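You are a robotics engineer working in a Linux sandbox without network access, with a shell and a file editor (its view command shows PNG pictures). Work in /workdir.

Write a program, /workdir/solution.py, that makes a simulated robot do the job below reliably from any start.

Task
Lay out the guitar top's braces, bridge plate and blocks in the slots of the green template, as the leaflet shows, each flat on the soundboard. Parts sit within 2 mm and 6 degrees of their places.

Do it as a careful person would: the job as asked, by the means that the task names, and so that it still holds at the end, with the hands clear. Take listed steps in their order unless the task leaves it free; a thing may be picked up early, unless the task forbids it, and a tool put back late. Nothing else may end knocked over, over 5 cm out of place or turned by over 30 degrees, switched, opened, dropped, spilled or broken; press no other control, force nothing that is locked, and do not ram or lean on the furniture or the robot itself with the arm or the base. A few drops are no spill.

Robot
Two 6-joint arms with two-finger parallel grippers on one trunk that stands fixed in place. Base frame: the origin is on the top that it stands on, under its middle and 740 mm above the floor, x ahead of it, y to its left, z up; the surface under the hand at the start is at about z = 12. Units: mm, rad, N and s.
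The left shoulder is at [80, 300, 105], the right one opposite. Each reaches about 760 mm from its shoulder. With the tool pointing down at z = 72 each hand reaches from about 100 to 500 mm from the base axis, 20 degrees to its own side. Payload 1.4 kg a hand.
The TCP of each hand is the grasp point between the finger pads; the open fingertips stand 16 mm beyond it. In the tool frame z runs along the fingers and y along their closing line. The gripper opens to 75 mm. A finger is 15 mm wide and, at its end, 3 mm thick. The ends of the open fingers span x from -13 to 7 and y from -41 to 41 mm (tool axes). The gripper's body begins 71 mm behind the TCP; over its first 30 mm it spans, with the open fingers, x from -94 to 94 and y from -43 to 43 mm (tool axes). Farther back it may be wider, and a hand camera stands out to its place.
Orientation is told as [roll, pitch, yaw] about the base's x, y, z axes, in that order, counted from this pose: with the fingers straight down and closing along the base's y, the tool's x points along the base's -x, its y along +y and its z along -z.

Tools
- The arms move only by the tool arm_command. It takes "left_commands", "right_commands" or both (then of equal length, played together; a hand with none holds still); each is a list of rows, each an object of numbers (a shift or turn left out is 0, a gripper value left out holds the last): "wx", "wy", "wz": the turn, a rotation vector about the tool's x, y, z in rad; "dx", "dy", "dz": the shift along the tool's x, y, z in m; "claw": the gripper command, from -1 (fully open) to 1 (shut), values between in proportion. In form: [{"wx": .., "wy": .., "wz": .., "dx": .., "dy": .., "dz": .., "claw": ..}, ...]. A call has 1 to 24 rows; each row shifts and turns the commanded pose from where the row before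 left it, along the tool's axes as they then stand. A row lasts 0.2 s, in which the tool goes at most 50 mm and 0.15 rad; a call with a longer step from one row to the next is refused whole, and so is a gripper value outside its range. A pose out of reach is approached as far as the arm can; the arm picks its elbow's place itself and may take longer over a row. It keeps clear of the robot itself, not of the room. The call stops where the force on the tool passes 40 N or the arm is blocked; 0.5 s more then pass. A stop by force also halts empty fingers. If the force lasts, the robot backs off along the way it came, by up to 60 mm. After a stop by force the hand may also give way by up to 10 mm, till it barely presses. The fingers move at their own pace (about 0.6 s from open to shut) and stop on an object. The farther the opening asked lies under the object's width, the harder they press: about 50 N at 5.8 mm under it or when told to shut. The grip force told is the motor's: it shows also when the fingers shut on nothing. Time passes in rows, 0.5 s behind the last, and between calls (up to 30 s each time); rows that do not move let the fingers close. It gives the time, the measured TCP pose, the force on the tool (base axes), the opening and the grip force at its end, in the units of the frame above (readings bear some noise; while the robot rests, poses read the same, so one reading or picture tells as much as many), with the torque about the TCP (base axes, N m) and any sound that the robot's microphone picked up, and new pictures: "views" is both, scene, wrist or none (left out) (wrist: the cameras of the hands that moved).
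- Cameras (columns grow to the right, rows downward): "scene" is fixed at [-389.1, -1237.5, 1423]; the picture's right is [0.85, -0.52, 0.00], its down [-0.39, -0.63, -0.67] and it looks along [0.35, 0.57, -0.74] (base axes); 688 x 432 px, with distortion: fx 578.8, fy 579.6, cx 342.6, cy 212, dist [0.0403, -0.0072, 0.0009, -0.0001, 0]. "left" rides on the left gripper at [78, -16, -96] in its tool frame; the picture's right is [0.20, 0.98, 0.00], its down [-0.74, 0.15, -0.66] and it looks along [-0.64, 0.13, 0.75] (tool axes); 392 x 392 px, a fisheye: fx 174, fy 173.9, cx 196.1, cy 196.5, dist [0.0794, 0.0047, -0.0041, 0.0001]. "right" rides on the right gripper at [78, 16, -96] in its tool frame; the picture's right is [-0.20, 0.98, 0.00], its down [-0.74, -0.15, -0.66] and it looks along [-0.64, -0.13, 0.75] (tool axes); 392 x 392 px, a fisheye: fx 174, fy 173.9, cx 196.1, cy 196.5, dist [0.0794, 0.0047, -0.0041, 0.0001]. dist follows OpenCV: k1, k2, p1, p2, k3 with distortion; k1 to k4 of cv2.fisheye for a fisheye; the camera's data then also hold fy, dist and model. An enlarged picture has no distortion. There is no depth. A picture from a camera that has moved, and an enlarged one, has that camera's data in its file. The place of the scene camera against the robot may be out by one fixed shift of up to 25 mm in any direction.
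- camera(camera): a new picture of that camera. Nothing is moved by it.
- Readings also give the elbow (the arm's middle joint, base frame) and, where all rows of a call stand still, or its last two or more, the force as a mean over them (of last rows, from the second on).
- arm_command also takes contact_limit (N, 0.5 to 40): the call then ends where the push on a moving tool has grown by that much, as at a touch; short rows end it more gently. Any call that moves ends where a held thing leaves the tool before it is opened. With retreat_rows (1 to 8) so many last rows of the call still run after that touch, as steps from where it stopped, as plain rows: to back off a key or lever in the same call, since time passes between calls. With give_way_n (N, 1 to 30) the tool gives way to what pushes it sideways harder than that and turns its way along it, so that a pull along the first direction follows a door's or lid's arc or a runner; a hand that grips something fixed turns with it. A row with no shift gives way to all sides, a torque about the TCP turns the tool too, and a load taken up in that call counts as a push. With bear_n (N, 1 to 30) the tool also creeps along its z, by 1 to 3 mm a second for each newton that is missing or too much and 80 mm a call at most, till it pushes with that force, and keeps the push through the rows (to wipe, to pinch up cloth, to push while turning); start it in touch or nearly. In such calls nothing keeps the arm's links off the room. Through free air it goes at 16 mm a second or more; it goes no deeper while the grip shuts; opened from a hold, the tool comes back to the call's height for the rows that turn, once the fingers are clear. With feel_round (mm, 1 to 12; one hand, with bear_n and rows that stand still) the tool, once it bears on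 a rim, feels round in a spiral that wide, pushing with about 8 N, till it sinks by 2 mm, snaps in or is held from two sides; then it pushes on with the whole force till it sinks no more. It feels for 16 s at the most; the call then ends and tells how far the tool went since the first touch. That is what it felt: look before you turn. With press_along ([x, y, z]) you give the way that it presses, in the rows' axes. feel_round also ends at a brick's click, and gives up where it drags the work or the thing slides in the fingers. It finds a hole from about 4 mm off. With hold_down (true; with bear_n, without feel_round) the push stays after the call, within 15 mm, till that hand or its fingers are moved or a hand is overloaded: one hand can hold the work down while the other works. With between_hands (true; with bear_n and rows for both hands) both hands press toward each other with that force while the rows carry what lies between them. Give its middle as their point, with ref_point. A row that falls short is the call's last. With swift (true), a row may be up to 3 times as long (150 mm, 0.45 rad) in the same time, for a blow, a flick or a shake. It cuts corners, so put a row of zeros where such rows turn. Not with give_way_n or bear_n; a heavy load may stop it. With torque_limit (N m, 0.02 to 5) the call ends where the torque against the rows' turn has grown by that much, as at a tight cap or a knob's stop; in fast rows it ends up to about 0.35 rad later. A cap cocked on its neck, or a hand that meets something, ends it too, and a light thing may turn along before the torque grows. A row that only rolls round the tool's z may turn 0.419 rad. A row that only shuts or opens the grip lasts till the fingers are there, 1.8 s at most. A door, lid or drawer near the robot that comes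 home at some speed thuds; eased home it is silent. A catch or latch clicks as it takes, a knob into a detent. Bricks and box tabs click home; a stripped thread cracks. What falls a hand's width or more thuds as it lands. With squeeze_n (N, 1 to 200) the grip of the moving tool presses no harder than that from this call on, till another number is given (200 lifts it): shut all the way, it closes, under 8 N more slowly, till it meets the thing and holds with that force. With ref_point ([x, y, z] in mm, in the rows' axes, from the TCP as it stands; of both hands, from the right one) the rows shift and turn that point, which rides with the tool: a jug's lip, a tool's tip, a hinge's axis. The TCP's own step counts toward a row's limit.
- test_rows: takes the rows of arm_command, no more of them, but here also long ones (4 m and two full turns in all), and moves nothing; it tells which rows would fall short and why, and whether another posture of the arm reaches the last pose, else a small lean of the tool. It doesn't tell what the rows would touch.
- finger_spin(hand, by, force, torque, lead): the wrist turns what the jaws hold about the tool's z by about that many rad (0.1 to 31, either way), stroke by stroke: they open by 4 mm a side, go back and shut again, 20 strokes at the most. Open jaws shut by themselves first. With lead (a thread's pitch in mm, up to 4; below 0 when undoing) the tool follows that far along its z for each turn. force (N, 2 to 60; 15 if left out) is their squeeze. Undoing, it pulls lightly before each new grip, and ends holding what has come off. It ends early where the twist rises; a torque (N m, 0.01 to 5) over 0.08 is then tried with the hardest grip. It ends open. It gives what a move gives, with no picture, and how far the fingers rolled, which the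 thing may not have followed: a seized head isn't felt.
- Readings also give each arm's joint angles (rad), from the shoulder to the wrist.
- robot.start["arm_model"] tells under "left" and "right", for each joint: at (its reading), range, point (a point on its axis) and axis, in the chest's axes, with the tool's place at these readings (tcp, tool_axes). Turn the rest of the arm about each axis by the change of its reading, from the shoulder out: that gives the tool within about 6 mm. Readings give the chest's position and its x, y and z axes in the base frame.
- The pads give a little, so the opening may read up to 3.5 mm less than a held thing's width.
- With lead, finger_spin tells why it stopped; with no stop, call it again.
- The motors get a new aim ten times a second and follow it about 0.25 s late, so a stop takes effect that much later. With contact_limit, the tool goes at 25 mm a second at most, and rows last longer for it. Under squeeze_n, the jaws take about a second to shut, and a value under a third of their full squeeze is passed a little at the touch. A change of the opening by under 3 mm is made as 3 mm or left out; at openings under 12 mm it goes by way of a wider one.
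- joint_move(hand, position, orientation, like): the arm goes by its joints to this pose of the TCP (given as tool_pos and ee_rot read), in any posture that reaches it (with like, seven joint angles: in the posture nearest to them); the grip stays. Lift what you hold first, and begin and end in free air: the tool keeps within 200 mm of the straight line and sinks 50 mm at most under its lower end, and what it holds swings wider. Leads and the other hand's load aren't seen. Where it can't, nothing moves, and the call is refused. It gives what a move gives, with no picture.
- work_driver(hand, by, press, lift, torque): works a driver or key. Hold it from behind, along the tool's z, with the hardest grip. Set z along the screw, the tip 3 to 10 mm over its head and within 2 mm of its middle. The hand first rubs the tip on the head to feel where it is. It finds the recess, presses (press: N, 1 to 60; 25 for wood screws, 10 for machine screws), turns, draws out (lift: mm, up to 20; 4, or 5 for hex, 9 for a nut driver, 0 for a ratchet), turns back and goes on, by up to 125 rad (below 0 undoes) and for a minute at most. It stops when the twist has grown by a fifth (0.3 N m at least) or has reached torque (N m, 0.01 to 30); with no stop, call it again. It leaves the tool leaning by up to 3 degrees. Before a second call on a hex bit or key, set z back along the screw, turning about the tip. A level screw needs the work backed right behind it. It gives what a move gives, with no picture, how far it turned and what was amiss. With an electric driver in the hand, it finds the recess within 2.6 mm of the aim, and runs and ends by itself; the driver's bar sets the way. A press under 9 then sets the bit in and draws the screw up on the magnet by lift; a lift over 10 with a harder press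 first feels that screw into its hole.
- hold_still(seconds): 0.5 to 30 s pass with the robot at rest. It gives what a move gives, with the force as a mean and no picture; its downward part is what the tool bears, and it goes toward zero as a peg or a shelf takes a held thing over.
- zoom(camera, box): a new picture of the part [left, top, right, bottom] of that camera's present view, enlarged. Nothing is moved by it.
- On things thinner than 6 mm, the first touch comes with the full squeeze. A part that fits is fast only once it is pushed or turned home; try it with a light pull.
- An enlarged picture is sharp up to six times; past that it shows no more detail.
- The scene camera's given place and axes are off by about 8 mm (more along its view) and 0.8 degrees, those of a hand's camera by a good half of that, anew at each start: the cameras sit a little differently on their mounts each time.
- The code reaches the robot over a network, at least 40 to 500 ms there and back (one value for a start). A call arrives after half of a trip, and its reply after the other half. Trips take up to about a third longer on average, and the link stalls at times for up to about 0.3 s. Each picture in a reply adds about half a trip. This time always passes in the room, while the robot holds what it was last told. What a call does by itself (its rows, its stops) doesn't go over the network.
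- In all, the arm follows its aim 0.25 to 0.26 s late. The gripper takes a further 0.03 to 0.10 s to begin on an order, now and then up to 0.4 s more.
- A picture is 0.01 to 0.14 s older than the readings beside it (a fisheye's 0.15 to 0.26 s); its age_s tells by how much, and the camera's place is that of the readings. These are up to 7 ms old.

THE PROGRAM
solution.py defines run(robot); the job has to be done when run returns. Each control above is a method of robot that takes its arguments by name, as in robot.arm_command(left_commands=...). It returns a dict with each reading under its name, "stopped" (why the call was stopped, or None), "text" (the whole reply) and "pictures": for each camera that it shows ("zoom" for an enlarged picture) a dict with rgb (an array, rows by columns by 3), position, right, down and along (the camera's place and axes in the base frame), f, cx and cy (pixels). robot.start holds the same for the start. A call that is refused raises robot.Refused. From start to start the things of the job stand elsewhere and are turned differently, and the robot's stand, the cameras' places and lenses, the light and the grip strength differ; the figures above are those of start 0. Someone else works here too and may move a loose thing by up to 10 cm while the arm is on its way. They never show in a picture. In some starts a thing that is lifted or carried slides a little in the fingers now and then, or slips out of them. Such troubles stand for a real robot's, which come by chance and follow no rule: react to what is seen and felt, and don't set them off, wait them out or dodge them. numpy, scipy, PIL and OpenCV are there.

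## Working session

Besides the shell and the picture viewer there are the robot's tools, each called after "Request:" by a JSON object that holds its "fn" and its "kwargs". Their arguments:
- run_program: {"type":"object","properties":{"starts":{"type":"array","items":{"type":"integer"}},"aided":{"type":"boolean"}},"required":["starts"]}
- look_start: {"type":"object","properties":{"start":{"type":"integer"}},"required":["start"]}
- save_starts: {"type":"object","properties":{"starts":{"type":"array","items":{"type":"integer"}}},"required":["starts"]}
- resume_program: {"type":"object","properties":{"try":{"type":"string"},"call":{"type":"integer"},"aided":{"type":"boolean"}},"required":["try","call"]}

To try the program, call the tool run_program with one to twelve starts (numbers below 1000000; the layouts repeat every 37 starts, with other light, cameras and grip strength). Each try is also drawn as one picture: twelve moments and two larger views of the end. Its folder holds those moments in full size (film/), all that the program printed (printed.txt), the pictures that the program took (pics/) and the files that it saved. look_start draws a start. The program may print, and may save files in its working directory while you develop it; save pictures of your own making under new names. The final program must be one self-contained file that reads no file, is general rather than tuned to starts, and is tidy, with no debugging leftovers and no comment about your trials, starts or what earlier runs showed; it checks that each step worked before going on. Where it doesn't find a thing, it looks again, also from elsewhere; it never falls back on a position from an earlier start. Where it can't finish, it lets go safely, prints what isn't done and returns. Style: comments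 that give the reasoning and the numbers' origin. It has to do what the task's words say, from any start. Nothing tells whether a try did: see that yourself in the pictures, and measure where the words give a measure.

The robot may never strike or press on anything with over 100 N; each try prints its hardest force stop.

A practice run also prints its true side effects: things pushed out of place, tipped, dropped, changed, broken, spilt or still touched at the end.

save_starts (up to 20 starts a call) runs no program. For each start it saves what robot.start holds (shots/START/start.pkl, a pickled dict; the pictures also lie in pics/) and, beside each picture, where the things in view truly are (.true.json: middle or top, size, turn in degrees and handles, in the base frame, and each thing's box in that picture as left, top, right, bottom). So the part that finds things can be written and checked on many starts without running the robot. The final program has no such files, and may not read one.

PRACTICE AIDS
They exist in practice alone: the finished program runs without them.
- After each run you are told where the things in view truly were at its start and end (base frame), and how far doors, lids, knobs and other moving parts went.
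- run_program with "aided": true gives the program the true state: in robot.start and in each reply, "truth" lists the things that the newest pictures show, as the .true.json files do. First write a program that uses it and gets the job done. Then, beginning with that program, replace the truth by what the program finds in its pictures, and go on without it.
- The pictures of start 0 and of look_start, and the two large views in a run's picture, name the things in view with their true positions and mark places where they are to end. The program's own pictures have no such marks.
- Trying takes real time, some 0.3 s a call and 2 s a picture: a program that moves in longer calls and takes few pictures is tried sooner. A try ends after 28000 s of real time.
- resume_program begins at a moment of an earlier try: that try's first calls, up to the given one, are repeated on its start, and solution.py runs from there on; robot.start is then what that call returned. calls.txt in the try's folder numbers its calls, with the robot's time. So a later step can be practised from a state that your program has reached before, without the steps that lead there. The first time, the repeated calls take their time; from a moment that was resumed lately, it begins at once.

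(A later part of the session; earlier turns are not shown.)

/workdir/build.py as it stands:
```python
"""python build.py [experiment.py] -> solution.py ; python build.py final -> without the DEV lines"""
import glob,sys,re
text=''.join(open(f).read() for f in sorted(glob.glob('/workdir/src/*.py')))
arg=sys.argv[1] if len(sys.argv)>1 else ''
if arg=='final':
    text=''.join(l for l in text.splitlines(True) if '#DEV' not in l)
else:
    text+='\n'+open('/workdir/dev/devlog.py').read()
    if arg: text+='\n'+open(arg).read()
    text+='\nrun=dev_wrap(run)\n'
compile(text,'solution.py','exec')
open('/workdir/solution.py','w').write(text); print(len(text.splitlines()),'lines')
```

```bash
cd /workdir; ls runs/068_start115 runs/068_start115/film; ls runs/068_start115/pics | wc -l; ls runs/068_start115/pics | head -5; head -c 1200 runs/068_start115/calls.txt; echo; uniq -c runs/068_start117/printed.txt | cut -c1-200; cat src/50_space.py
```

```text
runs/068_start115:
calls.txt
film
film.png
pics
printed.txt
solution.py

runs/068_start115/film:
00_0s.png
01_58s.png
02_127s.png
03_220s.png
04_349s.png
05_534s.png
06_822s.png
07_1014s.png
08_1252s.png
09_1544s.png
10_2005s.png
11_2342s.png
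922
000_left.json
000_left.png
000_right.json
000_right.png
000_scene.json
1 1.2 s arm_command
2 1.3 s zoom
3 2.8 s arm_command
4 2.9 s zoom
5 4.5 s arm_command
6 4.6 s zoom
7 10.5 s arm_command
8 11.7 s arm_command
9 11.8 s zoom
10 13.3 s arm_command
11 13.4 s zoom
12 14.8 s arm_command
13 14.9 s zoom
14 20.9 s arm_command
15 25.5 s arm_command
16 25.6 s camera
17 28.5 s arm_command
18 28.6 s camera
19 31.4 s arm_command
20 31.5 s camera
21 34.3 s arm_command
22 34.4 s camera
23 37.3 s arm_command
24 37.4 s camera
25 41.2 s arm_command
26 46.1 s arm_command
27 46.2 s camera
28 49.1 s arm_command
29 49.2 s camera
30 52.0 s arm_command
31 52.1 s camera
32 54.9 s arm_command
33 55.0 s camera
34 57.9 s arm_command
35 58.0 s camera
36 61.9 s arm_command
37 62.4 s camera
38 66.4 s arm_command
39 66.5 s zoom
40 68.8 s arm_command
41 68.9 s zoom
42 71.5 s arm_command
43 71.5 s zoom
44 74.1 s arm_command
45 74.2 s zoom
46 77.4 s arm_command
47 82.9 s arm_command
48 84.1 s arm_command
49 84.2 s zoom
50 88.9 s arm_command
51 89.0 s zoom
52 94.2 s arm_command
53 94.2 s zoom
54 97.9 s arm_command
55 98.0 s zoom
56 104.6 s arm_command
57 104.7 s camera
58 105.2 s zoom
59 105.5 s zoom
60 109.1 s arm_command
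61 109.2 s camera
62 109.7 s zoom
63 112.3 s arm_command
64 11
     30 Setback with the short finger brace: no hand gets to the slot of the short finger brace.
      1 Not in their slots: short finger brace.


# ----------------------------------------------------------------------------------------------
# Free space, and ways through it
# ----------------------------------------------------------------------------------------------

# Balls (tool x, y, z, radius) that cover the gripper with its camera, and a finger from its pad out.
HAND_BALLS = np.array([(x, y, -72, 20) for x in (-78, -44, -10) for y in (-28, 0, 28)]
                      + [(-44, 0, -110, 45), (-44, 0, -166, 50)]
                      + [(45, 0, -100, 20), (84, 14, -104, 22), (84, -14, -104, 22)])
FINGER_BALLS = np.array([(x, radius, z, radius)
                         for z, back, radius in ((14.4, -3.5, 1.6), (8, -10, 2.2), (0, -18, 3),
                                                 (-14, -33, 4.2), (-28, -55, 7.5), (-45, -80, 11))
                         for x in np.linspace(back, FINGERTIP_X[1] - radius, 3)])
SHUT_FINGERS = np.array([(x, y * side, z)  # points on their last 20 mm
                         for back, y, z in np.linspace((FINGERTIP_X[0], 3, FINGERTIP_Z), (-25, 6.3, -4), 11)
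                         for x in np.linspace(back, FINGERTIP_X[1], 5) for side in (-1, 1)])
WRIST_MOTOR = np.array([55.0, 0.0, -66.0])  # its middle, in the frame of the forearm's end


def hand_balls(opening):
    """All balls of a hand; an array of openings gives a stack of them."""
    sides = np.repeat([0, 1, -1], [len(HAND_BALLS), len(FINGER_BALLS), len(FINGER_BALLS)])
    return (np.vstack([HAND_BALLS, FINGER_BALLS, FINGER_BALLS * [1, -1, 1, 1]])
            + np.multiply.outer(opening, np.outer(sides, (0, 0.5, 0, 0))))


def ground_mask(view, doubt=0.0):
    """The pixels that show the bench, the template, or something small with bench all round it.

    Those within `doubt` (rad) of anything else are left out.
    """
    rgb, clear = cv2.GaussianBlur(view.rgb, (0, 0), 0.8), view.clear_pixels(3)
    warm = warmth(np.maximum(rgb, rgb[..., [1, 1, 2]])) > view.bench_warmth - 0.14  # half way to wall, floor and paper
    mask = ((warm | (greenness(rgb) > 0.08) & (rgb[..., 1] > rgb[..., 2])) & clear).astype(np.uint8)
    outlines = cv2.findContours(cv2.erode(mask, None, iterations=2), cv2.RETR_EXTERNAL, cv2.CHAIN_APPROX_SIMPLE)[0]
    # Drawings on the leaflets have these colours too, but make small patches.
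    large = [outline for outline in outlines if cv2.contourArea(outline) > 0.08 * mask.size]
    mask = cv2.dilate(cv2.drawContours(np.zeros_like(mask), large, -1, 1, cv2.FILLED), None, iterations=2) > 0
    return mask & (distance_transform_edt(mask | ~clear) > doubt * view.focal[0])


class Space:
    """What the arms must keep clear of: the robot, the parts, and all that was not seen to be free.

    A line of sight that ends on the bench runs through free air, and nothing hangs over the bench.
    So each cell of a plan keeps the lowest height at which such a line has crossed it.
    """

    CELL, LAYER = 10.0, 20.0
    CORNER = np.array([-300.0, -1150.0, 0.0])
    FOLD_RADIUS, FOLD_HEIGHT = 265.0, 240.0  # the room round and over its foot that a folded arm takes
    LEAFLET_WIDTH, LEAFLET_SLOPE = 420.0, 2.75  # it leans back by 25 degrees; this slope allows for 20

    def __init__(self, arms):
        self.arms, self.parts = arms, []
        self.template_pose = None
        self.cells = self.CORNER + self.CELL * np.stack([*np.mgrid[:126, :231], np.zeros((126, 231))], -1)
        self.levels = np.arange(0, 641, self.LAYER)
        self.bare = np.zeros(self.cells.shape[:2], bool)  # cells seen to be empty bench
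        self.flat = self.bare.copy()  # cells round a part that was found, where at most its stand is
        self.random = np.random.default_rng(0)
        self.forget()

    def forget(self):
        self.free_from = np.full(self.bare.shape, np.inf)
        for arm in self.arms:
            self.free_from[norm(self.cells - arm.linkage.foot) < self.FOLD_RADIUS] = self.FOLD_HEIGHT
        # The robot's base has its own model, and behind it there is only the open room.
        self.free_from[(self.distance_to_base(self.cells) < 40) | (self.cells[..., 0] < 0)] = 0

    def carve(self, view, doubt=0.0):
        mask = ground_mask(view, doubt).astype(np.float32)
        for z in self.levels[self.levels < view.eye[2] - 30]:
            points = self.cells + z * UP
            steep = norm(points - view.eye) < 2.6 * (view.eye[2] - z)  # flat lines magnify any error
            self.free_from[(self.free_from > z) & steep & (sample(mask, view.project(points)) > 0.9)] = z

    def allow_for_leaflet(self, tops):
        """Look for the leaflet's footprint beside the work board. It leans away, which leaves room over its foot."""
        x, y, _ = np.moveaxis(place(inverse(self.template_pose), self.cells), -1, 0)
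        strip = (abs(x) < 450) & (abs(abs(y) - BOARD[1][1] - 65) < 65)
        x, y, unseen = x[strip], y[strip], tops[strip] > 0

        def footprint(side, middle, foot, margin=0):
            return (abs(x - middle) < self.LEAFLET_WIDTH / 2 + margin) & (side * y > foot - margin)

        side, middle, foot = max(itertools.product((-1, 1), range(-150, 200, 5), range(160, 240, 4)),
                                 key=lambda guess: (unseen[footprint(*guess)] - 0.3).sum())
        inside = footprint(side, middle, foot, 15)
        if unseen[inside].mean() > 0.3 > unseen[(side * y > foot) & ~inside].mean():  # a wall would go on at its sides
            covered = footprint(side, middle, foot, 5) | inside & unseen
            tops[strip] = np.where(covered, (side * y - foot + 12) * self.LEAFLET_SLOPE, tops[strip])

    def refresh(self, template_pose=None):
        """Work out, from what has been seen, the distances from tall things and the heights of low ones."""
        self.template_pose = template_pose
        tops = np.where(self.free_from > 40, self.free_from, 0)
        heights = np.select([self.bare, self.flat], [0, STAND_HEIGHT], LOW_THINGS)
        if template_pose is not None:
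            board = self.distance_to_board(self.cells)
            heights[board < 15], tops[board < 0] = TEMPLATE_HEIGHT, 0
            self.allow_for_leaflet(tops)
        self.heights = cv2.dilate(heights, None, iterations=2)  # the highest within the radius of a hand's ball
        free = self.levels >= tops[..., None]
        self.distances = distance_transform_edt(free, (self.CELL, self.CELL, self.LAYER)) - self.CELL / 2

    def look_up(self, plan, points):
        index = (points - self.CORNER) / (self.CELL, self.CELL, self.LAYER)
        return map_coordinates(plan, np.moveaxis(index, -1, 0)[:plan.ndim], order=1, mode="nearest")

    def distance_to_board(self, points):
        """As seen from above."""
        return box_distance(points * [1, 1, 0] + 10 * UP, self.template_pose, *BOARD)

    def distance_to_base(self, points, bulky=False):
        """From the mast and the arms' feet with their plates. The robot stops a hand's bulk short of these."""
        distances = [box_distance(points, np.eye(4), (-300, -45, 0), (45, 45, 900)) - 5 * bulky]
        for foot in (arm.linkage.foot for arm in self.arms):
            distances += [segment_distance(points, foot, foot + 105 * UP) - 66,
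                          box_distance(points, shift(*foot), (-37, -101, 0), (37, 101, 22)) - 22 * bulky]
        return np.minimum.reduce(distances)

    @staticmethod
    def distance_to_arm(points, arm):
        """From the other arm, which is always folded away first unless it holds out a part."""
        links = arm.frames(arm.q if arm.part else arm.folded())[1:]
        joints = [pose[:3, 3] for pose in (links[:-1] if arm.part else [*links, links[-1] @ arm.mount])]
        distances = [segment_distance(points, a, b) - (85 if arm.part else 108) for a, b in zip(joints, joints[1:])]
        if arm.part:
            distances += [norm(points - place(arm.tool, ball[:3])) - ball[3] for ball in hand_balls(arm.opening)]
        return np.minimum.reduce(distances)

    def distance_to_parts(self, points, but=None):
        distance = np.full(points.shape[:-1], 1e3)
        for part in self.parts:
            if part is not but:
                half = part.shape.size / 2
                distance = np.minimum(distance, box_distance(points, part.pose, half * [-1, -1, 0], half * [1, 1, 2]))
        return distance

    def clearance(self, arm, postures, opening, part=None, grip=None, floor=LOW_THINGS, slack=0.0):
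        """For each posture, the least gap between the arm, with its load, and anything but that part.

        Without a floor, the fingers and the load may touch the low things on the bench. With slack, the tall
        things count as so much smaller; the plan's cells and the hand's balls overdo it by up to 20 mm.
        """
        _, shoulder, elbow, forearm, _, tool = arm.frames(postures)
        motor = place_each(forearm, WRIST_MOTOR[None])
        shoulder, elbow, forearm = (pose[:, None, :3, 3] for pose in (shoulder, elbow, forearm))
        balls = hand_balls(opening)
        if grip is not None:
            balls = np.vstack([balls, np.pad(place(grip, part.shape.outline), ((0, 0), (0, 1)))])
        links = elbow + (forearm - elbow) * np.linspace(0, 1, 5)[:, None]
        points = np.concatenate([links, motor, place_each(tool, balls[..., :3])], 1)
        radii = np.r_[45, 45, 45, 45, 50, 43, np.atleast_2d(balls[..., 3])[0]]
        on_hand, bulky = np.arange(len(radii)) > 5, radii > 15
        above = np.where(bulky, points[..., 2] - self.look_up(self.heights, points), np.inf)
        low = np.minimum(self.distance_to_parts(points, part), above)
        gaps = [self.look_up(self.distances, points) + slack * bulky, self.distance_to_base(points, bulky),
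                *(self.distance_to_arm(points, other) for other in self.arms if other is not arm),
                np.where(on_hand, segment_distance(points, shoulder, elbow) - 59, np.inf), np.where(bulky, low, np.inf)]
        if floor is not None:
            # The board counts as lower than it is, so that the fingers can take things that lie on it.
            board = np.inf if self.template_pose is None else box_distance(points + 12 * UP, self.template_pose, *BOARD)
            gaps += [low, np.minimum(points[..., 2] - floor, board)]
        return (np.minimum.reduce(gaps) - radii).min(1)

    def feasible(self, arm, tools, openings, part, floor=-5.0, gap=2.0, slack=0.0):
        """Which stacks of tool poses (poses by ways) the arm can take without meeting anything but that part."""
        postures = arm.solve(np.array(tools))
        good = (arm.room(postures) > 0.04 + gap / 200).all(0)
        for bump in arm.bumps:
            good &= (norm((postures - bump) * arm.LEVERS) > 40).all(0)
        for posture in postures:
            if good.any():
                good[good] = self.clearance(arm, posture[good], openings[good], part, floor=floor, slack=slack) > gap
        return good

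    def route(self, arm, goal, floor=LOW_THINGS):
        """Postures that lead to the goal: the shortest free way through a net of random ones."""
        def clearance(postures):
            return np.minimum.reduce([self.clearance(arm, postures, arm.opening, arm.part, arm.grip, floor),
                                      *(norm((postures - bump) * arm.LEVERS) - 25 for bump in arm.bumps)])

        ends = np.array([arm.q, goal])
        for count, scatter in ((0, 0), (200, 0.12), (500, 0.3), (1000, 0.6)):
            mixes = self.random.uniform(size=(count, 1)) + self.random.normal(0, scatter, (count, 4))
            nodes = ends[0] + np.clip(mixes, 0, 1)[:, [0, 1, 1, 1, 2, 3]] * (ends[1] - ends[0])  # the bends go together
            nodes += self.random.normal(0, scatter, (count, 6)) * [0.3, 1, 1, 0.6, 0.3, 0.6]
            nodes = np.vstack([ends, nodes[arm.room(nodes) > 0.06]])
            margins = np.minimum(clearance(nodes) - 1, 12)
            usable = np.r_[0, 1, 2 + np.flatnonzero(margins[2:] == 12)[:70]]
            nodes, margins = nodes[usable], margins[usable]
            swing = norm((nodes[:, None] - nodes) * arm.LEVERS)
            height = arm.linkage.tool(nodes)[:, 2, 3]
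            cost = (swing + 20) * (1 + (height[:, None] + height) / (200 if arm.part else 2000))  # a load stays low
            free = set()
            for _ in range(250):
                previous, way = dijkstra(cost, indices=1, return_predecessors=True)[1], [0]
                if previous[0] < 0:
                    break
                while way[-1] != 1:
                    a, b = way[-1], previous[way[-1]]
                    steps = int(swing[a, b] / 12) + 2
                    if (a, b) not in free:
                        gaps = clearance(np.linspace(nodes[a], nodes[b], steps))
                        if (gaps < np.linspace(margins[a], margins[b], steps)).any():
                            cost[a, b] = cost[b, a] = np.inf
                            break
                        free.add((a, b))
                    way.append(b)
                else:
                    return nodes[way[1:]]
        raise Setback(f"no free way for the {arm.side} arm")

    def viewpoints(self, arm, points, distance, toward, spin, floor):
        """Postures from which the camera sees the points from about that way and distance, best first."""
        count = 3000
        ways = unit(toward + self.random.normal(size=(count, 3)) * self.random.uniform(0, 0.6, (count, 1)))
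        spans = distance * np.exp(self.random.normal(0.1, 0.3, count))
        # The gripper and the lens leave a window of 0.35 by 0.8 rad to each side, 0.1 rad off the tool's z.
        eyes = (shift(*(points.mean(0) + ways * spans[:, None]).T) @ turn(2, np.arctan2(ways[:, 1], ways[:, 0]))
                @ turn(1, np.arccos(ways[:, 2])) @ turn(2, self.random.uniform(-np.pi, np.pi, count)) @ TOOL_DOWN)
        postures = arm.solve(eyes @ turn(1, 0.1) @ shift(*-arm.mount[:3, 3]))
        outside = (abs(unit(place_each(inverse(eyes), points))[..., :2]) - (0.3, 0.6)).max((1, 2)).clip(0)
        cost = (3 * norm(ways - toward) + 3 * abs(np.log(spans / distance))
                + 0.25 * norm(postures - arm.q) + 30 * outside)
        if spin is not None:
            cost += abs(postures[:, 5] - spin)
        postures = postures[np.argsort(cost)]
        postures = postures[arm.room(postures) > 0.06]
        return postures[self.clearance(arm, postures, arm.opening, floor=floor) > 15]
```

View /workdir/runs/068_start115/film.png

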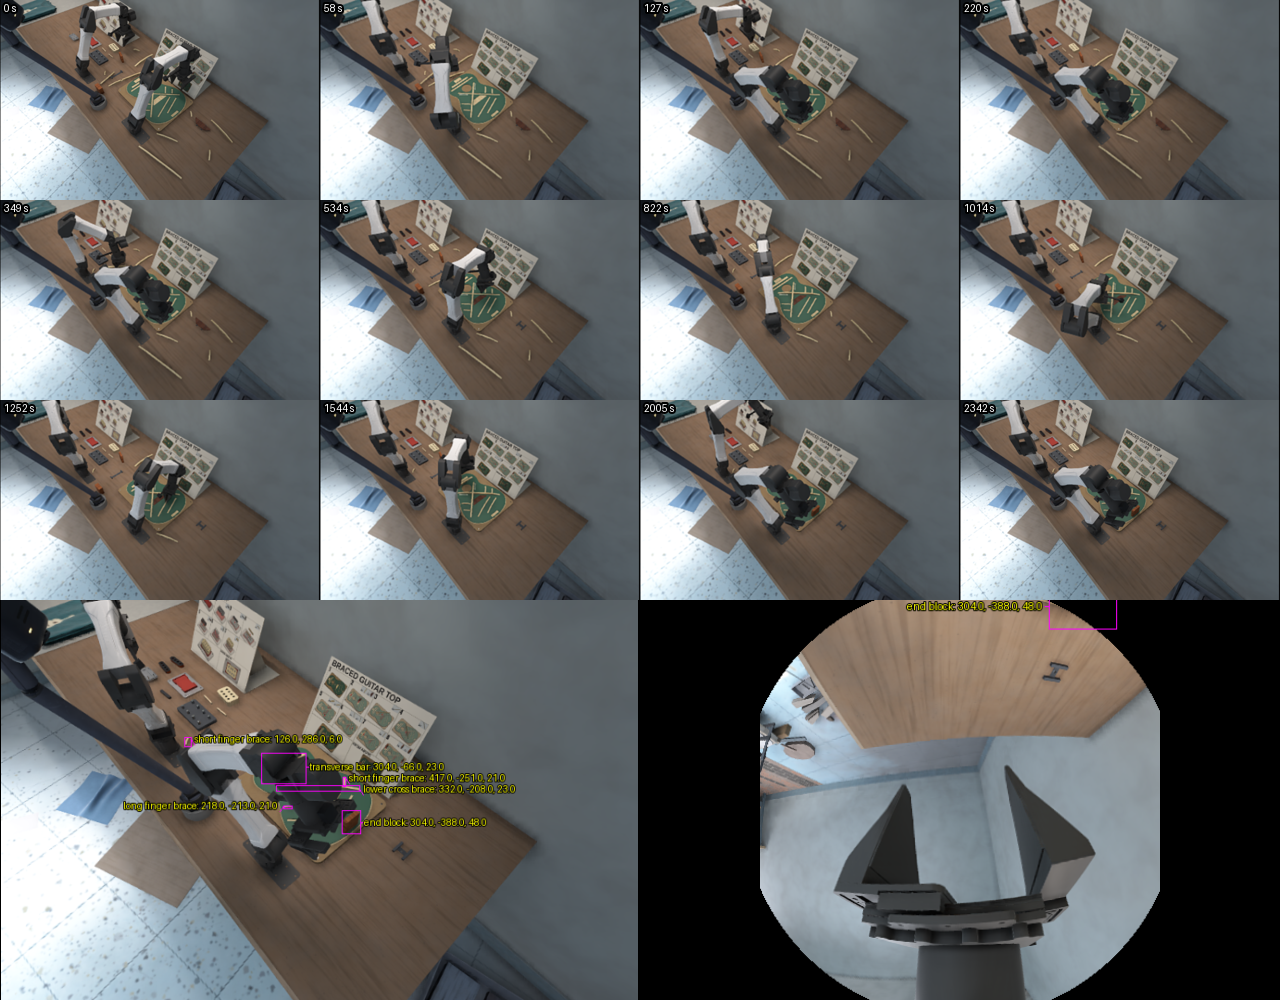

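View /workdir/runs/068_start117/film.png

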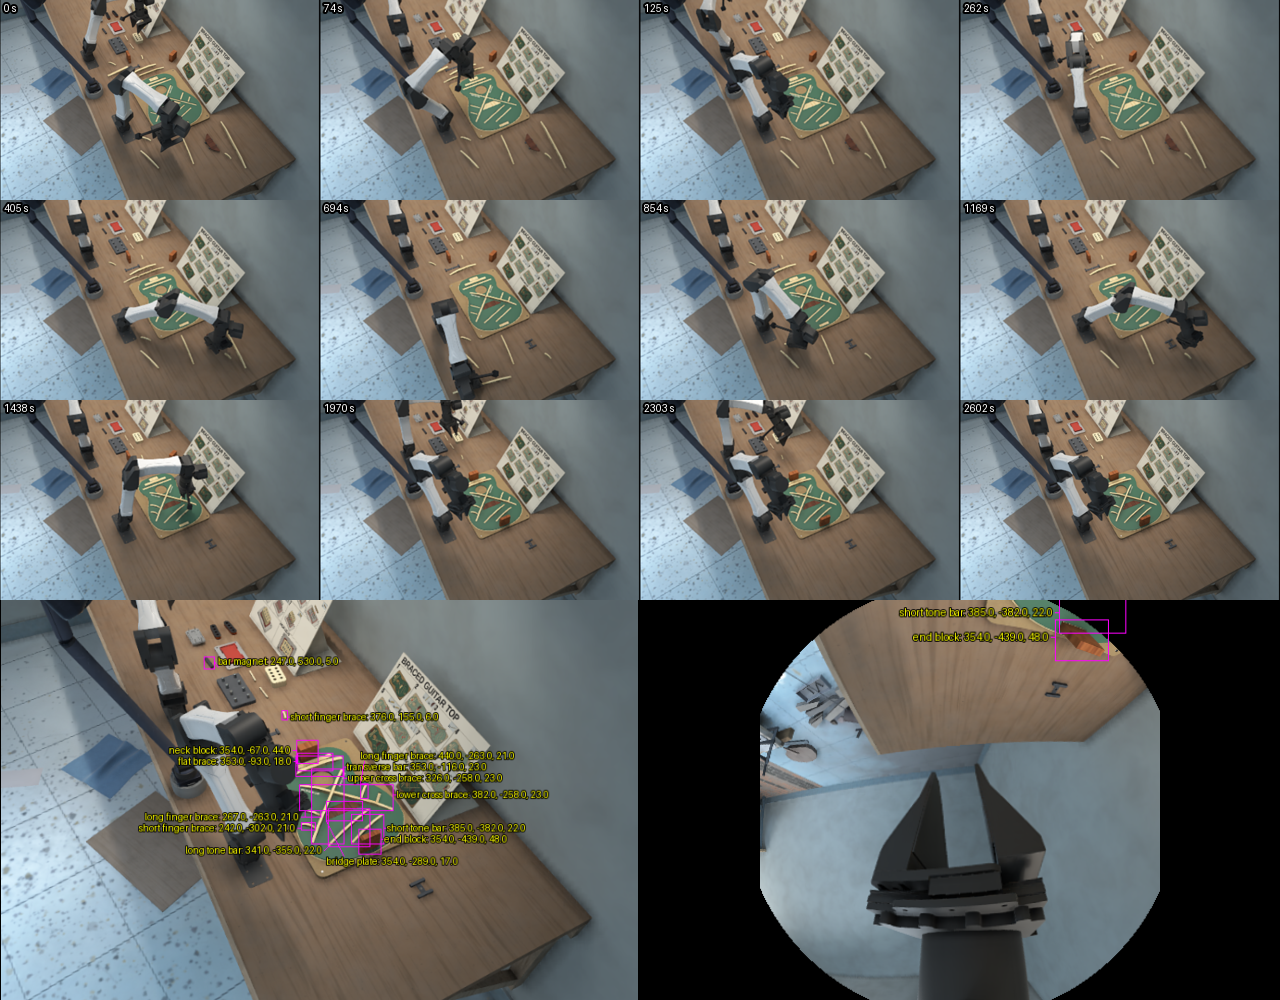

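```bash
cd /workdir && cat src/55_grasps.py; cat dev/lib.py; cat dev/devlog.py; ls -d runs/*_start4 runs/*_start41 runs/*_start78 runs/*_start6 runs/*_start43 runs/*_start80 2>/dev/null
```

```text
# ----------------------------------------------------------------------------------------------
# Grasps
# ----------------------------------------------------------------------------------------------

GRASP = np.dtype([("tool", float, (4, 4)),  # the tool's pose in the part's frame before the fingers shut
                  ("grip", float, (4, 4)),  # the part's pose in the tool's frame after that
                  ("stance", object), ("opening", float),
                  ("tips", float),  # the fingertips' height over the part's underside
                  ("square", bool),  # whether both pads meet the part flat
                  ("cost", float)])  # for leaning, and for gripping off the middle
ON_FINGERTIPS = TOOL_DOWN @ shift(-np.mean(FINGERTIP_X), 0, -FINGERTIP_Z)  # the tool standing on the origin


def best_first(grasps):
    return grasps[np.argsort(grasps["cost"], kind="stable")].view(np.recarray)


@functools.cache
def grasps_of(stance, fine):
    """Ways to take a part that lies in a stance, best first.

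    The fine ones are square and leave free what goes into the slot. The others go deeper and reach
    farther: the hand may roll over the part or stand askew to it, and the squeeze turns it straight.
    """
    shape, length, width = stance.shape, stance.length, stance.width
    corners = place(stance.pose, shape.corners)
    flank = corners[abs(corners[:, 1]) > width / 2 - 0.1]  # the corners of the faces that the pads meet
    top = flank[:, 2].max()
    low, tall = top < 9, top > LOW_THINGS
    shared = min(np.ptp(flank[flank[:, 1] * side > 0, 0]) for side in (-1, 1))  # the length of the shorter face
    span = max(0, 0.6 * (length / 2 - 30) if fine else min(shared / 2 - 8, length / 4 + 20))
    pitches = np.arange(-8, 9, 4) if fine and shape.thin else np.arange(-20, 36, 5) if fine else np.arange(-30, 56, 5)
    rolls = [0] if fine else [-6, 0, 6] if width > top else np.arange(-40, 41, 8)
    skews = [0] if fine or width > 16 else np.arange(-20, 21, 10)
    flip, offset, pitch, roll, skew = (values.ravel() for values in np.meshgrid(
        (0, np.pi), np.unique(np.linspace(-span, span, 13 if fine else 7)), *map(np.radians, (pitches, rolls, skews))))
    tips = top - 25 if tall else min(top / 2, 6.5) if fine else 0.0
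    overlap = top - tips - 3
    gap = (width * np.cos(roll) + overlap * abs(np.sin(roll))) / np.cos(skew) + 2 * overlap * abs(np.tan(skew))
    opening = np.minimum(gap + np.where((roll == 0) | tall, 13, 6), Arm.FULL_OPENING)
    # The middle between the fingertips lies over the lowest corner of a tip by this much:
    height = tips + 6 * abs(np.sin(pitch)) * np.cos(roll) + (not tall) * (opening / 2 + 3) * abs(np.sin(roll))
    over = top - height
    lead = 4 * np.tanh(3 * pitch) * (length < 9)  # a very short flank is met with the tip's lower corner
    hand = TOOL_DOWN @ shift(-lead) @ turn(1, -pitch) @ shift(-np.mean(FINGERTIP_X), 0, -FINGERTIP_Z)
    depth = over * np.cos(roll) - (width - over * abs(np.tan(roll))) / 2 * abs(np.sin(roll))
    held = inverse(stance.pose) @ shift(flank[:, 0].mean()) @ turn(2, flip) @ shift(offset)
    grasps = np.recarray(len(flip), GRASP)
    grasps.tool = held @ turn(2, skew) @ shift(0, over / 2 * np.tan(roll), height) @ turn(0, roll) @ hand
    grasps.grip = inverse(held @ shift(z=top - depth) @ hand)
    grasps.stance, grasps.opening, grasps.tips = stance, opening, tips
    grasps.square = (roll == 0) & (skew == 0)
    # The camera should see the end that points its way; its view ends 0.36 rad off the tool's z.
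    end = place_each(grasps.grip @ turn(2, flip), np.array([[-length / 2, 0, 0]]))[:, 0] - (78, 0, -96)
    unseen = np.maximum(np.arctan2(end[:, 0], end[:, 2]) - 0.33, 0)
    grasps.cost = (3 * pitch ** 2 + (offset / min(length / 2, 50)) ** 2 + 30 * fine * unseen + (width > 35)
                   + ~grasps.square + 150 / np.clip(top - 6, 0.5, 16) * roll ** 2 + length / 15 * skew ** 2)
    along = offset * np.cos(flip)
    drop = top - TOE_HEIGHT if stance is shape.stances[0] else 0.0  # of the flank's top toward the ends
    sunk = np.interp(length / 2 - abs(along), (0, shape.taper + 1e-6), (drop, 0))
    usable = (gap < WIDEST_GRIP) & (depth + 4 * abs(np.sin(pitch)) - sunk > (1.5 if low else 3.5))
    if stance.across[2]:  # on its side, only the middle of a tapered part has parallel flanks
        usable &= abs(along) < length / 2 - shape.taper + 8
    if shape.notch:
        usable &= abs(along - NOTCH_X) > 17
    return best_first(grasps[usable])
import glob,pickle,sys,json,time
sys.path.insert(0,'/workdir/dev')
for f in sorted(glob.glob('/workdir/src/*.py')):
    exec(compile(open(f).read(),f,'exec'))
from mont import mont
np.set_printoptions(suppress=True,linewidth=170,precision=2)
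def start(s): return pickle.load(open(f'/workdir/shots/{s}/start.pkl','rb'))
def bgr(v,z=1):
    im=np.clip(v.rgb[...,::-1],0,255).astype(np.uint8).copy()
    return im if z==1 else cv2.resize(im,None,fx=z,fy=z,interpolation=cv2.INTER_CUBIC)
def dots(im,px,col,z=1,r=0):
    for p in px:
        if np.isfinite(p).all() and abs(p).max()<1e4: cv2.circle(im,((p+.5)*z-.5).round().astype(int),r,col,-1)
def show_fit(target,v,pose,reach=1,z=2,im=None):
    im=bgr(v,z) if im is None else im
    P,n,px,sc=find_edges(target,v,pose,reach); u=v.project(place(pose,P)); ok=abs(dot(u-px,n))<3.5*np.hypot(.15,.1*sc)
    dots(im,u[ok],(255,0,0),z,1); dots(im,u[~ok],(0,0,255),z,1); dots(im,px[~ok],(0,255,255),z,0); return im
exec(open('/workdir/dev/devlog.py').read())
def log(*a): print(*[round(float(x),2) if isinstance(x,(float,np.floating)) else x for x in a])
def keep(*a): pass
def kept(run,tags=None):
    d=glob.glob(f'/workdir/runs/{run}')[0]; out=[]
    def fat(x):
        if isinstance(x,list): return [fat(y) for y in x]
        if isinstance(x,dict) and 'view' in x:
            v=View.__new__(View); v.__dict__.update(x['view']); v.rgb=cv2.imread(f"{d}/my/{v.number}.png")[...,::-1].astype(np.float32); return v
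        if isinstance(x,dict) and 'shape' in x: return [s for s in SHAPES+[SPACER] if s.name==x['shape']][0]
        if isinstance(x,dict) and 'fit' in x: f=Fit(None); f.__dict__.update(x['fit']); return f
        return x
    with open(d+'/kept.pkl','rb') as f:
        while True:
            try: tag,n,a=pickle.load(f)
            except EOFError: break
            if tags is None or (tags(tag,n) if callable(tags) else tag in tags): out.append((tag,n,*fat(a)))
    return out
def show_map(m):
    im=cv2.applyColorMap(np.clip(np.nan_to_num(m,posinf=400)/400*255,0,255).astype(np.uint8),cv2.COLORMAP_JET)[::-1,::-1]
    return cv2.resize(im,None,fx=3.39,fy=3.11,interpolation=cv2.INTER_NEAREST)
class FakeRobot:
    class Refused(Exception): pass
    def __init__(s,st): s.start=st
def rstart(run): return pickle.load(open(glob.glob(f'/workdir/runs/{run}')[0]+'/start.pkl','rb'))
def truth_of(s):
    T={}
    for f in glob.glob(f'/workdir/shots/{s}/pics/*.true.json'):
        for t in json.load(open(f))['things']:
            if 'centre' in t: T[t['name'],tuple(t['centre'])]=t
    return list(T.values())
import pickle,time,traceback,copy,os,sys,json
np.set_printoptions(suppress=True,linewidth=200,precision=2)
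class DEV: refused=0; limit=9000; calls=0; pics=0; truth={}; kept=[]; t0=time.time(); f=None; reply=None; clock=0; job=None
def tw(p): return to_twist(p)*[1,1,1,57.3,57.3,57.3]
def pp(p): return np.r_[p[:3,3],Rotation.from_matrix(p[:3,:3]).as_euler('xyz',degrees=True)].round(1)
def log(*a):
    if DEV.f is None: DEV.f=open('log.txt','w')
    print(f'[{DEV.calls}]',*[round(float(x),2) if isinstance(x,(float,np.floating)) else ' '.join(str(x).split()).replace('[ ','[') for x in a],file=DEV.f,flush=True)
def keep(tag,*a):
    def slim(x):
        if isinstance(x,(list,tuple)): return [slim(y) for y in x]
        if isinstance(x,View): return {'view':{k:v for k,v in x.__dict__.items() if k in('size','focal','centre','lens','dist','pose','gripper','side','q','opening','tool','number')}}
        if isinstance(x,Shape): return {'shape':x.name}
        if isinstance(x,Fit): return {'fit':x.__dict__}
        return x
    with open('kept.pkl','ab') as f: pickle.dump((tag,DEV.calls,slim(a)),f)
class Spy:
    def __init__(s,robot):
        s.r=robot; s.start=robot.start; s.Refused=robot.Refused; s.see(robot.start)
        if s.start['clock']>1: s.start={**pickle.load(open('/workdir/shots/0/start.pkl','rb')),**{k:v for k,v in s.start.items() if k!='pictures'}}
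    def see(s,r):
        DEV.reply=r; DEV.clock=r.get('clock',DEV.clock)
        for n,p in (r.get('pictures') or {}).items(): p['number']=f'{DEV.calls:03d}_{n}'; DEV.pics+=1; os.makedirs('my',exist_ok=True); cv2.imwrite('my/'+p['number']+'.png',p['rgb'][...,::-1])
        t=r.get('truth')
        if t:
            t=t if isinstance(t,list) else t.get('things',[])
            DEV.last_truth=t
    def __getattr__(s,name):
        def call(**kw):
            if time.time()-DEV.t0>DEV.limit or os.path.exists('/workdir/STOP'): raise RuntimeError('real time is up')
            try: r=getattr(s.r,name)(**kw)
            except s.Refused as e:
                DEV.refused+=1; log('REFUSED',str(e)[:300])
                if DEV.refused>30: raise RuntimeError('too many refusals')
                raise
            DEV.calls+=1; s.see(r)
            if r.get('stopped'): log('STOPPED',r['stopped'][:200])
            if 'sound' in r.get('text','').lower() or 'heard' in r.get('text','').lower(): log('SOUND',[l for l in r['text'].splitlines() if 'sound' in l.lower() or 'heard' in l.lower()])
            return r
        return call
def wrap(angle): return (angle + np.pi) % (2 * np.pi) - np.pi
def dev_wrap(fn):
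    def wrapped(robot):
        DEV.t0=time.time(); c0=time.process_time()
        pickle.dump(robot.start,open('start.pkl','wb'))
        try: fn(Spy(robot))
        except Exception: log(traceback.format_exc()); print(traceback.format_exc()[-900:])
        finally: log('end: pics',DEV.pics,'clock',DEV.clock,'real',time.time()-DEV.t0,'cpu',time.process_time()-c0)
    return wrapped
def true_parts(truth):
    out=[]
    for t in truth:
        for s in SHAPES:
            if s.name==t['name']:
                out.append(Part(s,flat_pose(*t['centre'][:2],max(0,t['centre'][2]-s.height/2),np.radians(t['yaw'])+(np.pi/2 if s.wood=='red' else 0)))); out[-1].truth=t
    return out
def checkpoint(job,**extra):
    class P(pickle.Pickler):
        def persistent_id(s,o):
            if isinstance(o,Spy): return ('robot',)
            if isinstance(o,Shape): return ('shape',o.name)
            if isinstance(o,Slot): return ('slot',SLOTS.index(o))
            if isinstance(o,type) and globals().get(o.__name__) is o and o.__module__==Spy.__module__: return ('class',o.__name__)
    os.makedirs('cp',exist_ok=True)
    with open(f'cp/{DEV.calls}.pkl','wb') as f: P(f).dump((job,extra,DEV.calls,DEV.clock))
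    open('cp/index.txt','a').write(f'{DEV.calls} {DEV.clock} {DEV.reply["left_tool_pos"][0]} {DEV.reply["right_tool_pos"][0]}\n'); log('CHECKPOINT')
def load_checkpoint(path,robot):
    class U(pickle.Unpickler):
        def persistent_load(s,p):
            return robot if p[0]=='robot' else [x for x in globals().values() if isinstance(x,Shape) and x.name==p[1]][0] if p[0]=='shape' else SLOTS[p[1]] if p[0]=='slot' else globals()[p[1]]
    r=U(open(path,'rb')).load(); r[0].__dict__.setdefault('draws',collections.Counter()); r[0].__dict__.setdefault('lost',{}); [(a.__dict__.setdefault('bench_hue',-0.035),a.__dict__.setdefault('gains',np.ones(3,np.float32))) for a in r[0].arms]; r[0].space.__dict__.setdefault('slack',np.zeros(r[0].space.bare.shape))
    return r
def restore(robot):
    import glob
    st=robot.start
    if st['clock']<1: return None,None
    best=[]
    for f in sorted(glob.glob('/workdir/runs/*/cp/index.txt'))[::-1]:
        for l in open(f):
            n,c,a,b=l.split(); best.append((round(abs(float(c)-st['clock'])/10+abs(float(a)-st['left_tool_pos'][0])+abs(float(b)-st['right_tool_pos'][0]),3),len(best),f.replace('index.txt',n+'.pkl')))
    d,_,path=min(best); job,extra,DEV.calls,_=load_checkpoint(path,robot); log('restored',path,d); job.__class__=Job; return job,extra
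def layout_truth():
    import glob,re
    s=int(re.search(r'start(\d+)',os.getcwd()).group(1))%37; T={}
    for f in glob.glob(f'/workdir/shots/{s}/pics/*.true.json'):
        for t in json.load(open(f))['things']:
            if 'centre' in t: T[t['name'],tuple(t['centre'])]=t
    return true_parts(list(T.values()))
def compare(parts):
    T=layout_truth()
    for p in parts:
        t=min((t for t in T if t.shape is p.shape),key=lambda t:norm(t.middle-p.middle),default=None)
        if t: log('FOUND',p.shape.name,(p.middle-t.middle).round(),round(np.degrees(wrap(yaw_of(p.pose)-yaw_of(t.pose)))),pp(p.pose)[3:5])
def truth_near(part):
    p=min((p for p in true_parts(getattr(DEV,'last_truth',[])) if p.shape is part.shape),key=lambda p:norm(p.middle-part.middle),default=None)
    return p and (p.truth['tilt'],p.truth['foot_top_z'][0]-15,p.truth['foot_top_z'][1]-15-int(part.shape.height))
runs/008_start4
runs/009_start4
runs/011_start4
runs/012_start4
runs/028_start6
runs/040_start41
runs/040_start43
runs/049_start78
runs/049_start80
```

```bash
cd /workdir && python build.py
```

```text
2717 lines
```

Request:
{"fn": "run_program", "kwargs": {"starts": [117,115]}}

```text
start 117: the program ran to its end; ended at 2361 s after 1177 calls; force stops 0; side effects: none; picture: runs/069_start117/film.png
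truly, at the start (base frame, mm): lower cross brace middle [322.0, 1.0, 8.0], turned 2.0 degrees; upper cross brace middle [521.0, -644.0, 8.0], turned 80.0 degrees; transverse bar middle [334.0, 47.0, 8.0], turned 4.0 degrees; flat brace middle [184.0, 98.0, 8.0], turned 5.0 degrees; long tone bar middle [297.0, -568.0, 7.0], turned -99.0 degrees; short tone bar middle [103.0, -533.0, 7.0], turned -72.0 degrees; long finger brace middle [177.0, 184.0, 6.0], turned 125.0 degrees; short finger brace middle [376.0, 155.0, 6.0], turned 80.0 degrees; long finger brace middle [136.0, -421.0, 6.0], turned -47.0 degrees; short finger brace middle [457.0, -691.0, 6.0], turned 106.0 degrees; bridge plate middle [419.0, -597.0, 10.0], turned 0.0 degrees; neck block middle [551.0, 49.0, 29.0], turned -61.0 degrees; end block middle [286.0, 166.0, 33.0], turned -4.0 degrees; pickup cover middle [429.0, 340.0, 12.0], turned -95.0 degrees; maple spacer middle [359.0, 285.0, 5.0], turned -87.0 degrees; pole piece middle [299.0, 315.0, 19.0], turned -90.0 degrees
truly, at the end (base frame, mm): lower cross brace middle [382.0, -258.0, 23.0], turned -45.0 degrees; upper cross brace middle [326.0, -258.0, 23.0], turned -135.0 degrees; transverse bar middle [354.0, -116.0, 23.0], turned 0.0 degrees; flat brace middle [353.0, -93.0, 18.0], turned 0.0 degrees; long tone bar middle [341.0, -355.0, 22.0], turned 20.0 degrees; short tone bar middle [384.0, -382.0, 22.0], turned 20.0 degrees; long finger brace middle [268.0, -262.0, 21.0], turned -45.0 degrees; short finger brace middle [467.0, -302.0, 21.0], turned 45.0 degrees; long finger brace middle [440.0, -263.0, 21.0], turned 45.0 degrees; short finger brace middle [242.0, -301.0, 21.0], turned 135.0 degrees; bridge plate middle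 [354.0, -289.0, 17.0], turned -90.0 degrees; neck block middle [354.0, -67.0, 44.0], turned -90.0 degrees; end block middle [354.0, -438.0, 48.0], turned -90.0 degrees; bar magnet middle [247.0, 530.0, 5.0], turned -86.0 degrees; pickup base plate middle [254.0, 695.0, 18.0], turned -90.0 degrees; maple spacer middle [359.0, 385.0, 5.0], turned -93.0 degrees
Setback with the short finger brace: no hand gets to the slot of the short finger brace.
Setback with the short finger brace: no hand gets to the slot of the short finger brace.
Setback with the short finger brace: no hand gets to the slot of the short finger brace.
Setback with the short finger brace: no hand gets to the slot of the short finger brace.
Setback with the short finger brace: no hand gets to the slot of the short finger brace.
Setback with the short finger brace: no hand gets to the slot of the short finger brace.
Setback with the short finger brace: no hand gets to the slot of the short finger brace.
Setback with the short finger brace: no hand gets to the slot of the short finger brace.
Setback with the short finger brace: no hand gets to the slot of the short finger brace.
Setback with the short finger brace: no hand gets to the slot of the short finger brace.
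Setback with the short finger brace: no hand gets to the slot of the short finger brace.
Setback with the short finger brace: no hand gets to the slot of the short finger brace.
Setback with the short finger brace: no hand gets to the slot of the short finger brace.
Setback with the short finger brace: no hand gets to the slot of the short finger brace.
Setback with the short finger brace: no hand gets to the slot of the short finger brace.
Setback with the short finger brace: no hand gets to the slot of the short finger brace.
Setback with the short finger brace: no hand gets to the slot of the short finger brace.
All parts sit in their slots.

start 115: the program ran to its end; ended at 2349 s after 1249 calls; force stops 1, the hardest at 40 N; side effects: none; picture: runs/069_start115/film.png
truly, at the start (base frame, mm): lower cross brace middle [260.0, 55.0, 8.0], turned -13.0 degrees; upper cross brace middle [40.0, -531.0, 8.0], turned 102.0 degrees; transverse bar middle [475.0, 121.0, 8.0], turned 3.0 degrees; flat brace middle [160.0, 154.0, 7.0], turned 12.0 degrees; long tone bar middle [430.0, -649.0, 7.0], turned -99.0 degrees; short tone bar middle [163.0, -464.0, 7.0], turned 115.0 degrees; long finger brace middle [507.0, 254.0, 6.0], turned 115.0 degrees; short finger brace middle [174.0, 207.0, 6.0], turned -130.0 degrees; long finger brace middle [265.0, -690.0, 6.0], turned -145.0 degrees; short finger brace middle [385.0, -453.0, 6.0], turned 51.0 degrees; bridge plate middle [369.0, -547.0, 10.0], turned 0.0 degrees; neck block middle [60.0, 84.0, 29.0], turned 0.0 degrees; end block middle [347.0, 237.0, 33.0], turned -17.0 degrees; pickup cover middle [379.0, 390.0, 12.0], turned -95.0 degrees; maple spacer middle [309.0, 335.0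, 5.0], turned -87.0 degrees; pole piece middle [249.0, 325.0, 19.0], turned -90.0 degrees
truly, at the end (base frame, mm): lower cross brace middle [332.0, -208.0, 23.0], turned -45.0 degrees; upper cross brace middle [275.0, -209.0, 23.0], turned -135.0 degrees; transverse bar middle [303.0, -66.0, 23.0], turned 0.0 degrees; flat brace middle [303.0, -43.0, 18.0], turned 0.0 degrees; long tone bar middle [293.0, -305.0, 22.0], turned -160.0 degrees; short tone bar middle [334.0, -332.0, 22.0], turned -160.0 degrees; long finger brace middle [391.0, -212.0, 21.0], turned -135.0 degrees; short finger brace middle [191.0, -251.0, 21.0], turned -45.0 degrees; long finger brace middle [217.0, -212.0, 21.0], turned -46.0 degrees; short finger brace middle [416.0, -251.0, 21.0], turned -135.0 degrees; bridge plate middle [304.0, -239.0, 17.0], turned -90.0 degrees; neck block middle [304.0, -17.0, 44.0], turned -90.0 degrees; end block middle [304.0, -389.0, 48.0], turned -90.0 degrees; bar magnet middle [197.0, 580.0, 5.0], turned -86.0 degrees; maple spacer middle [309.0, 435.0, 5.0], turned -93.0 degrees; maple spacer middle [309.0, 335.0, 5.0], turned -87.0 degrees
Setback with the flat brace: the fingers missed the flat brace.
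Setback with the flat brace: the left arm was stopped: stopped in row 1 (left hand): the force on the tool passed its limit at 40 N (the readings are from after the stop); the commanded pose is now the measured one.
Setback with the flat brace: the fingers missed the flat brace.
Setback with the neck block: the neck block does not go into its slot.
All parts sit in their slots.
```

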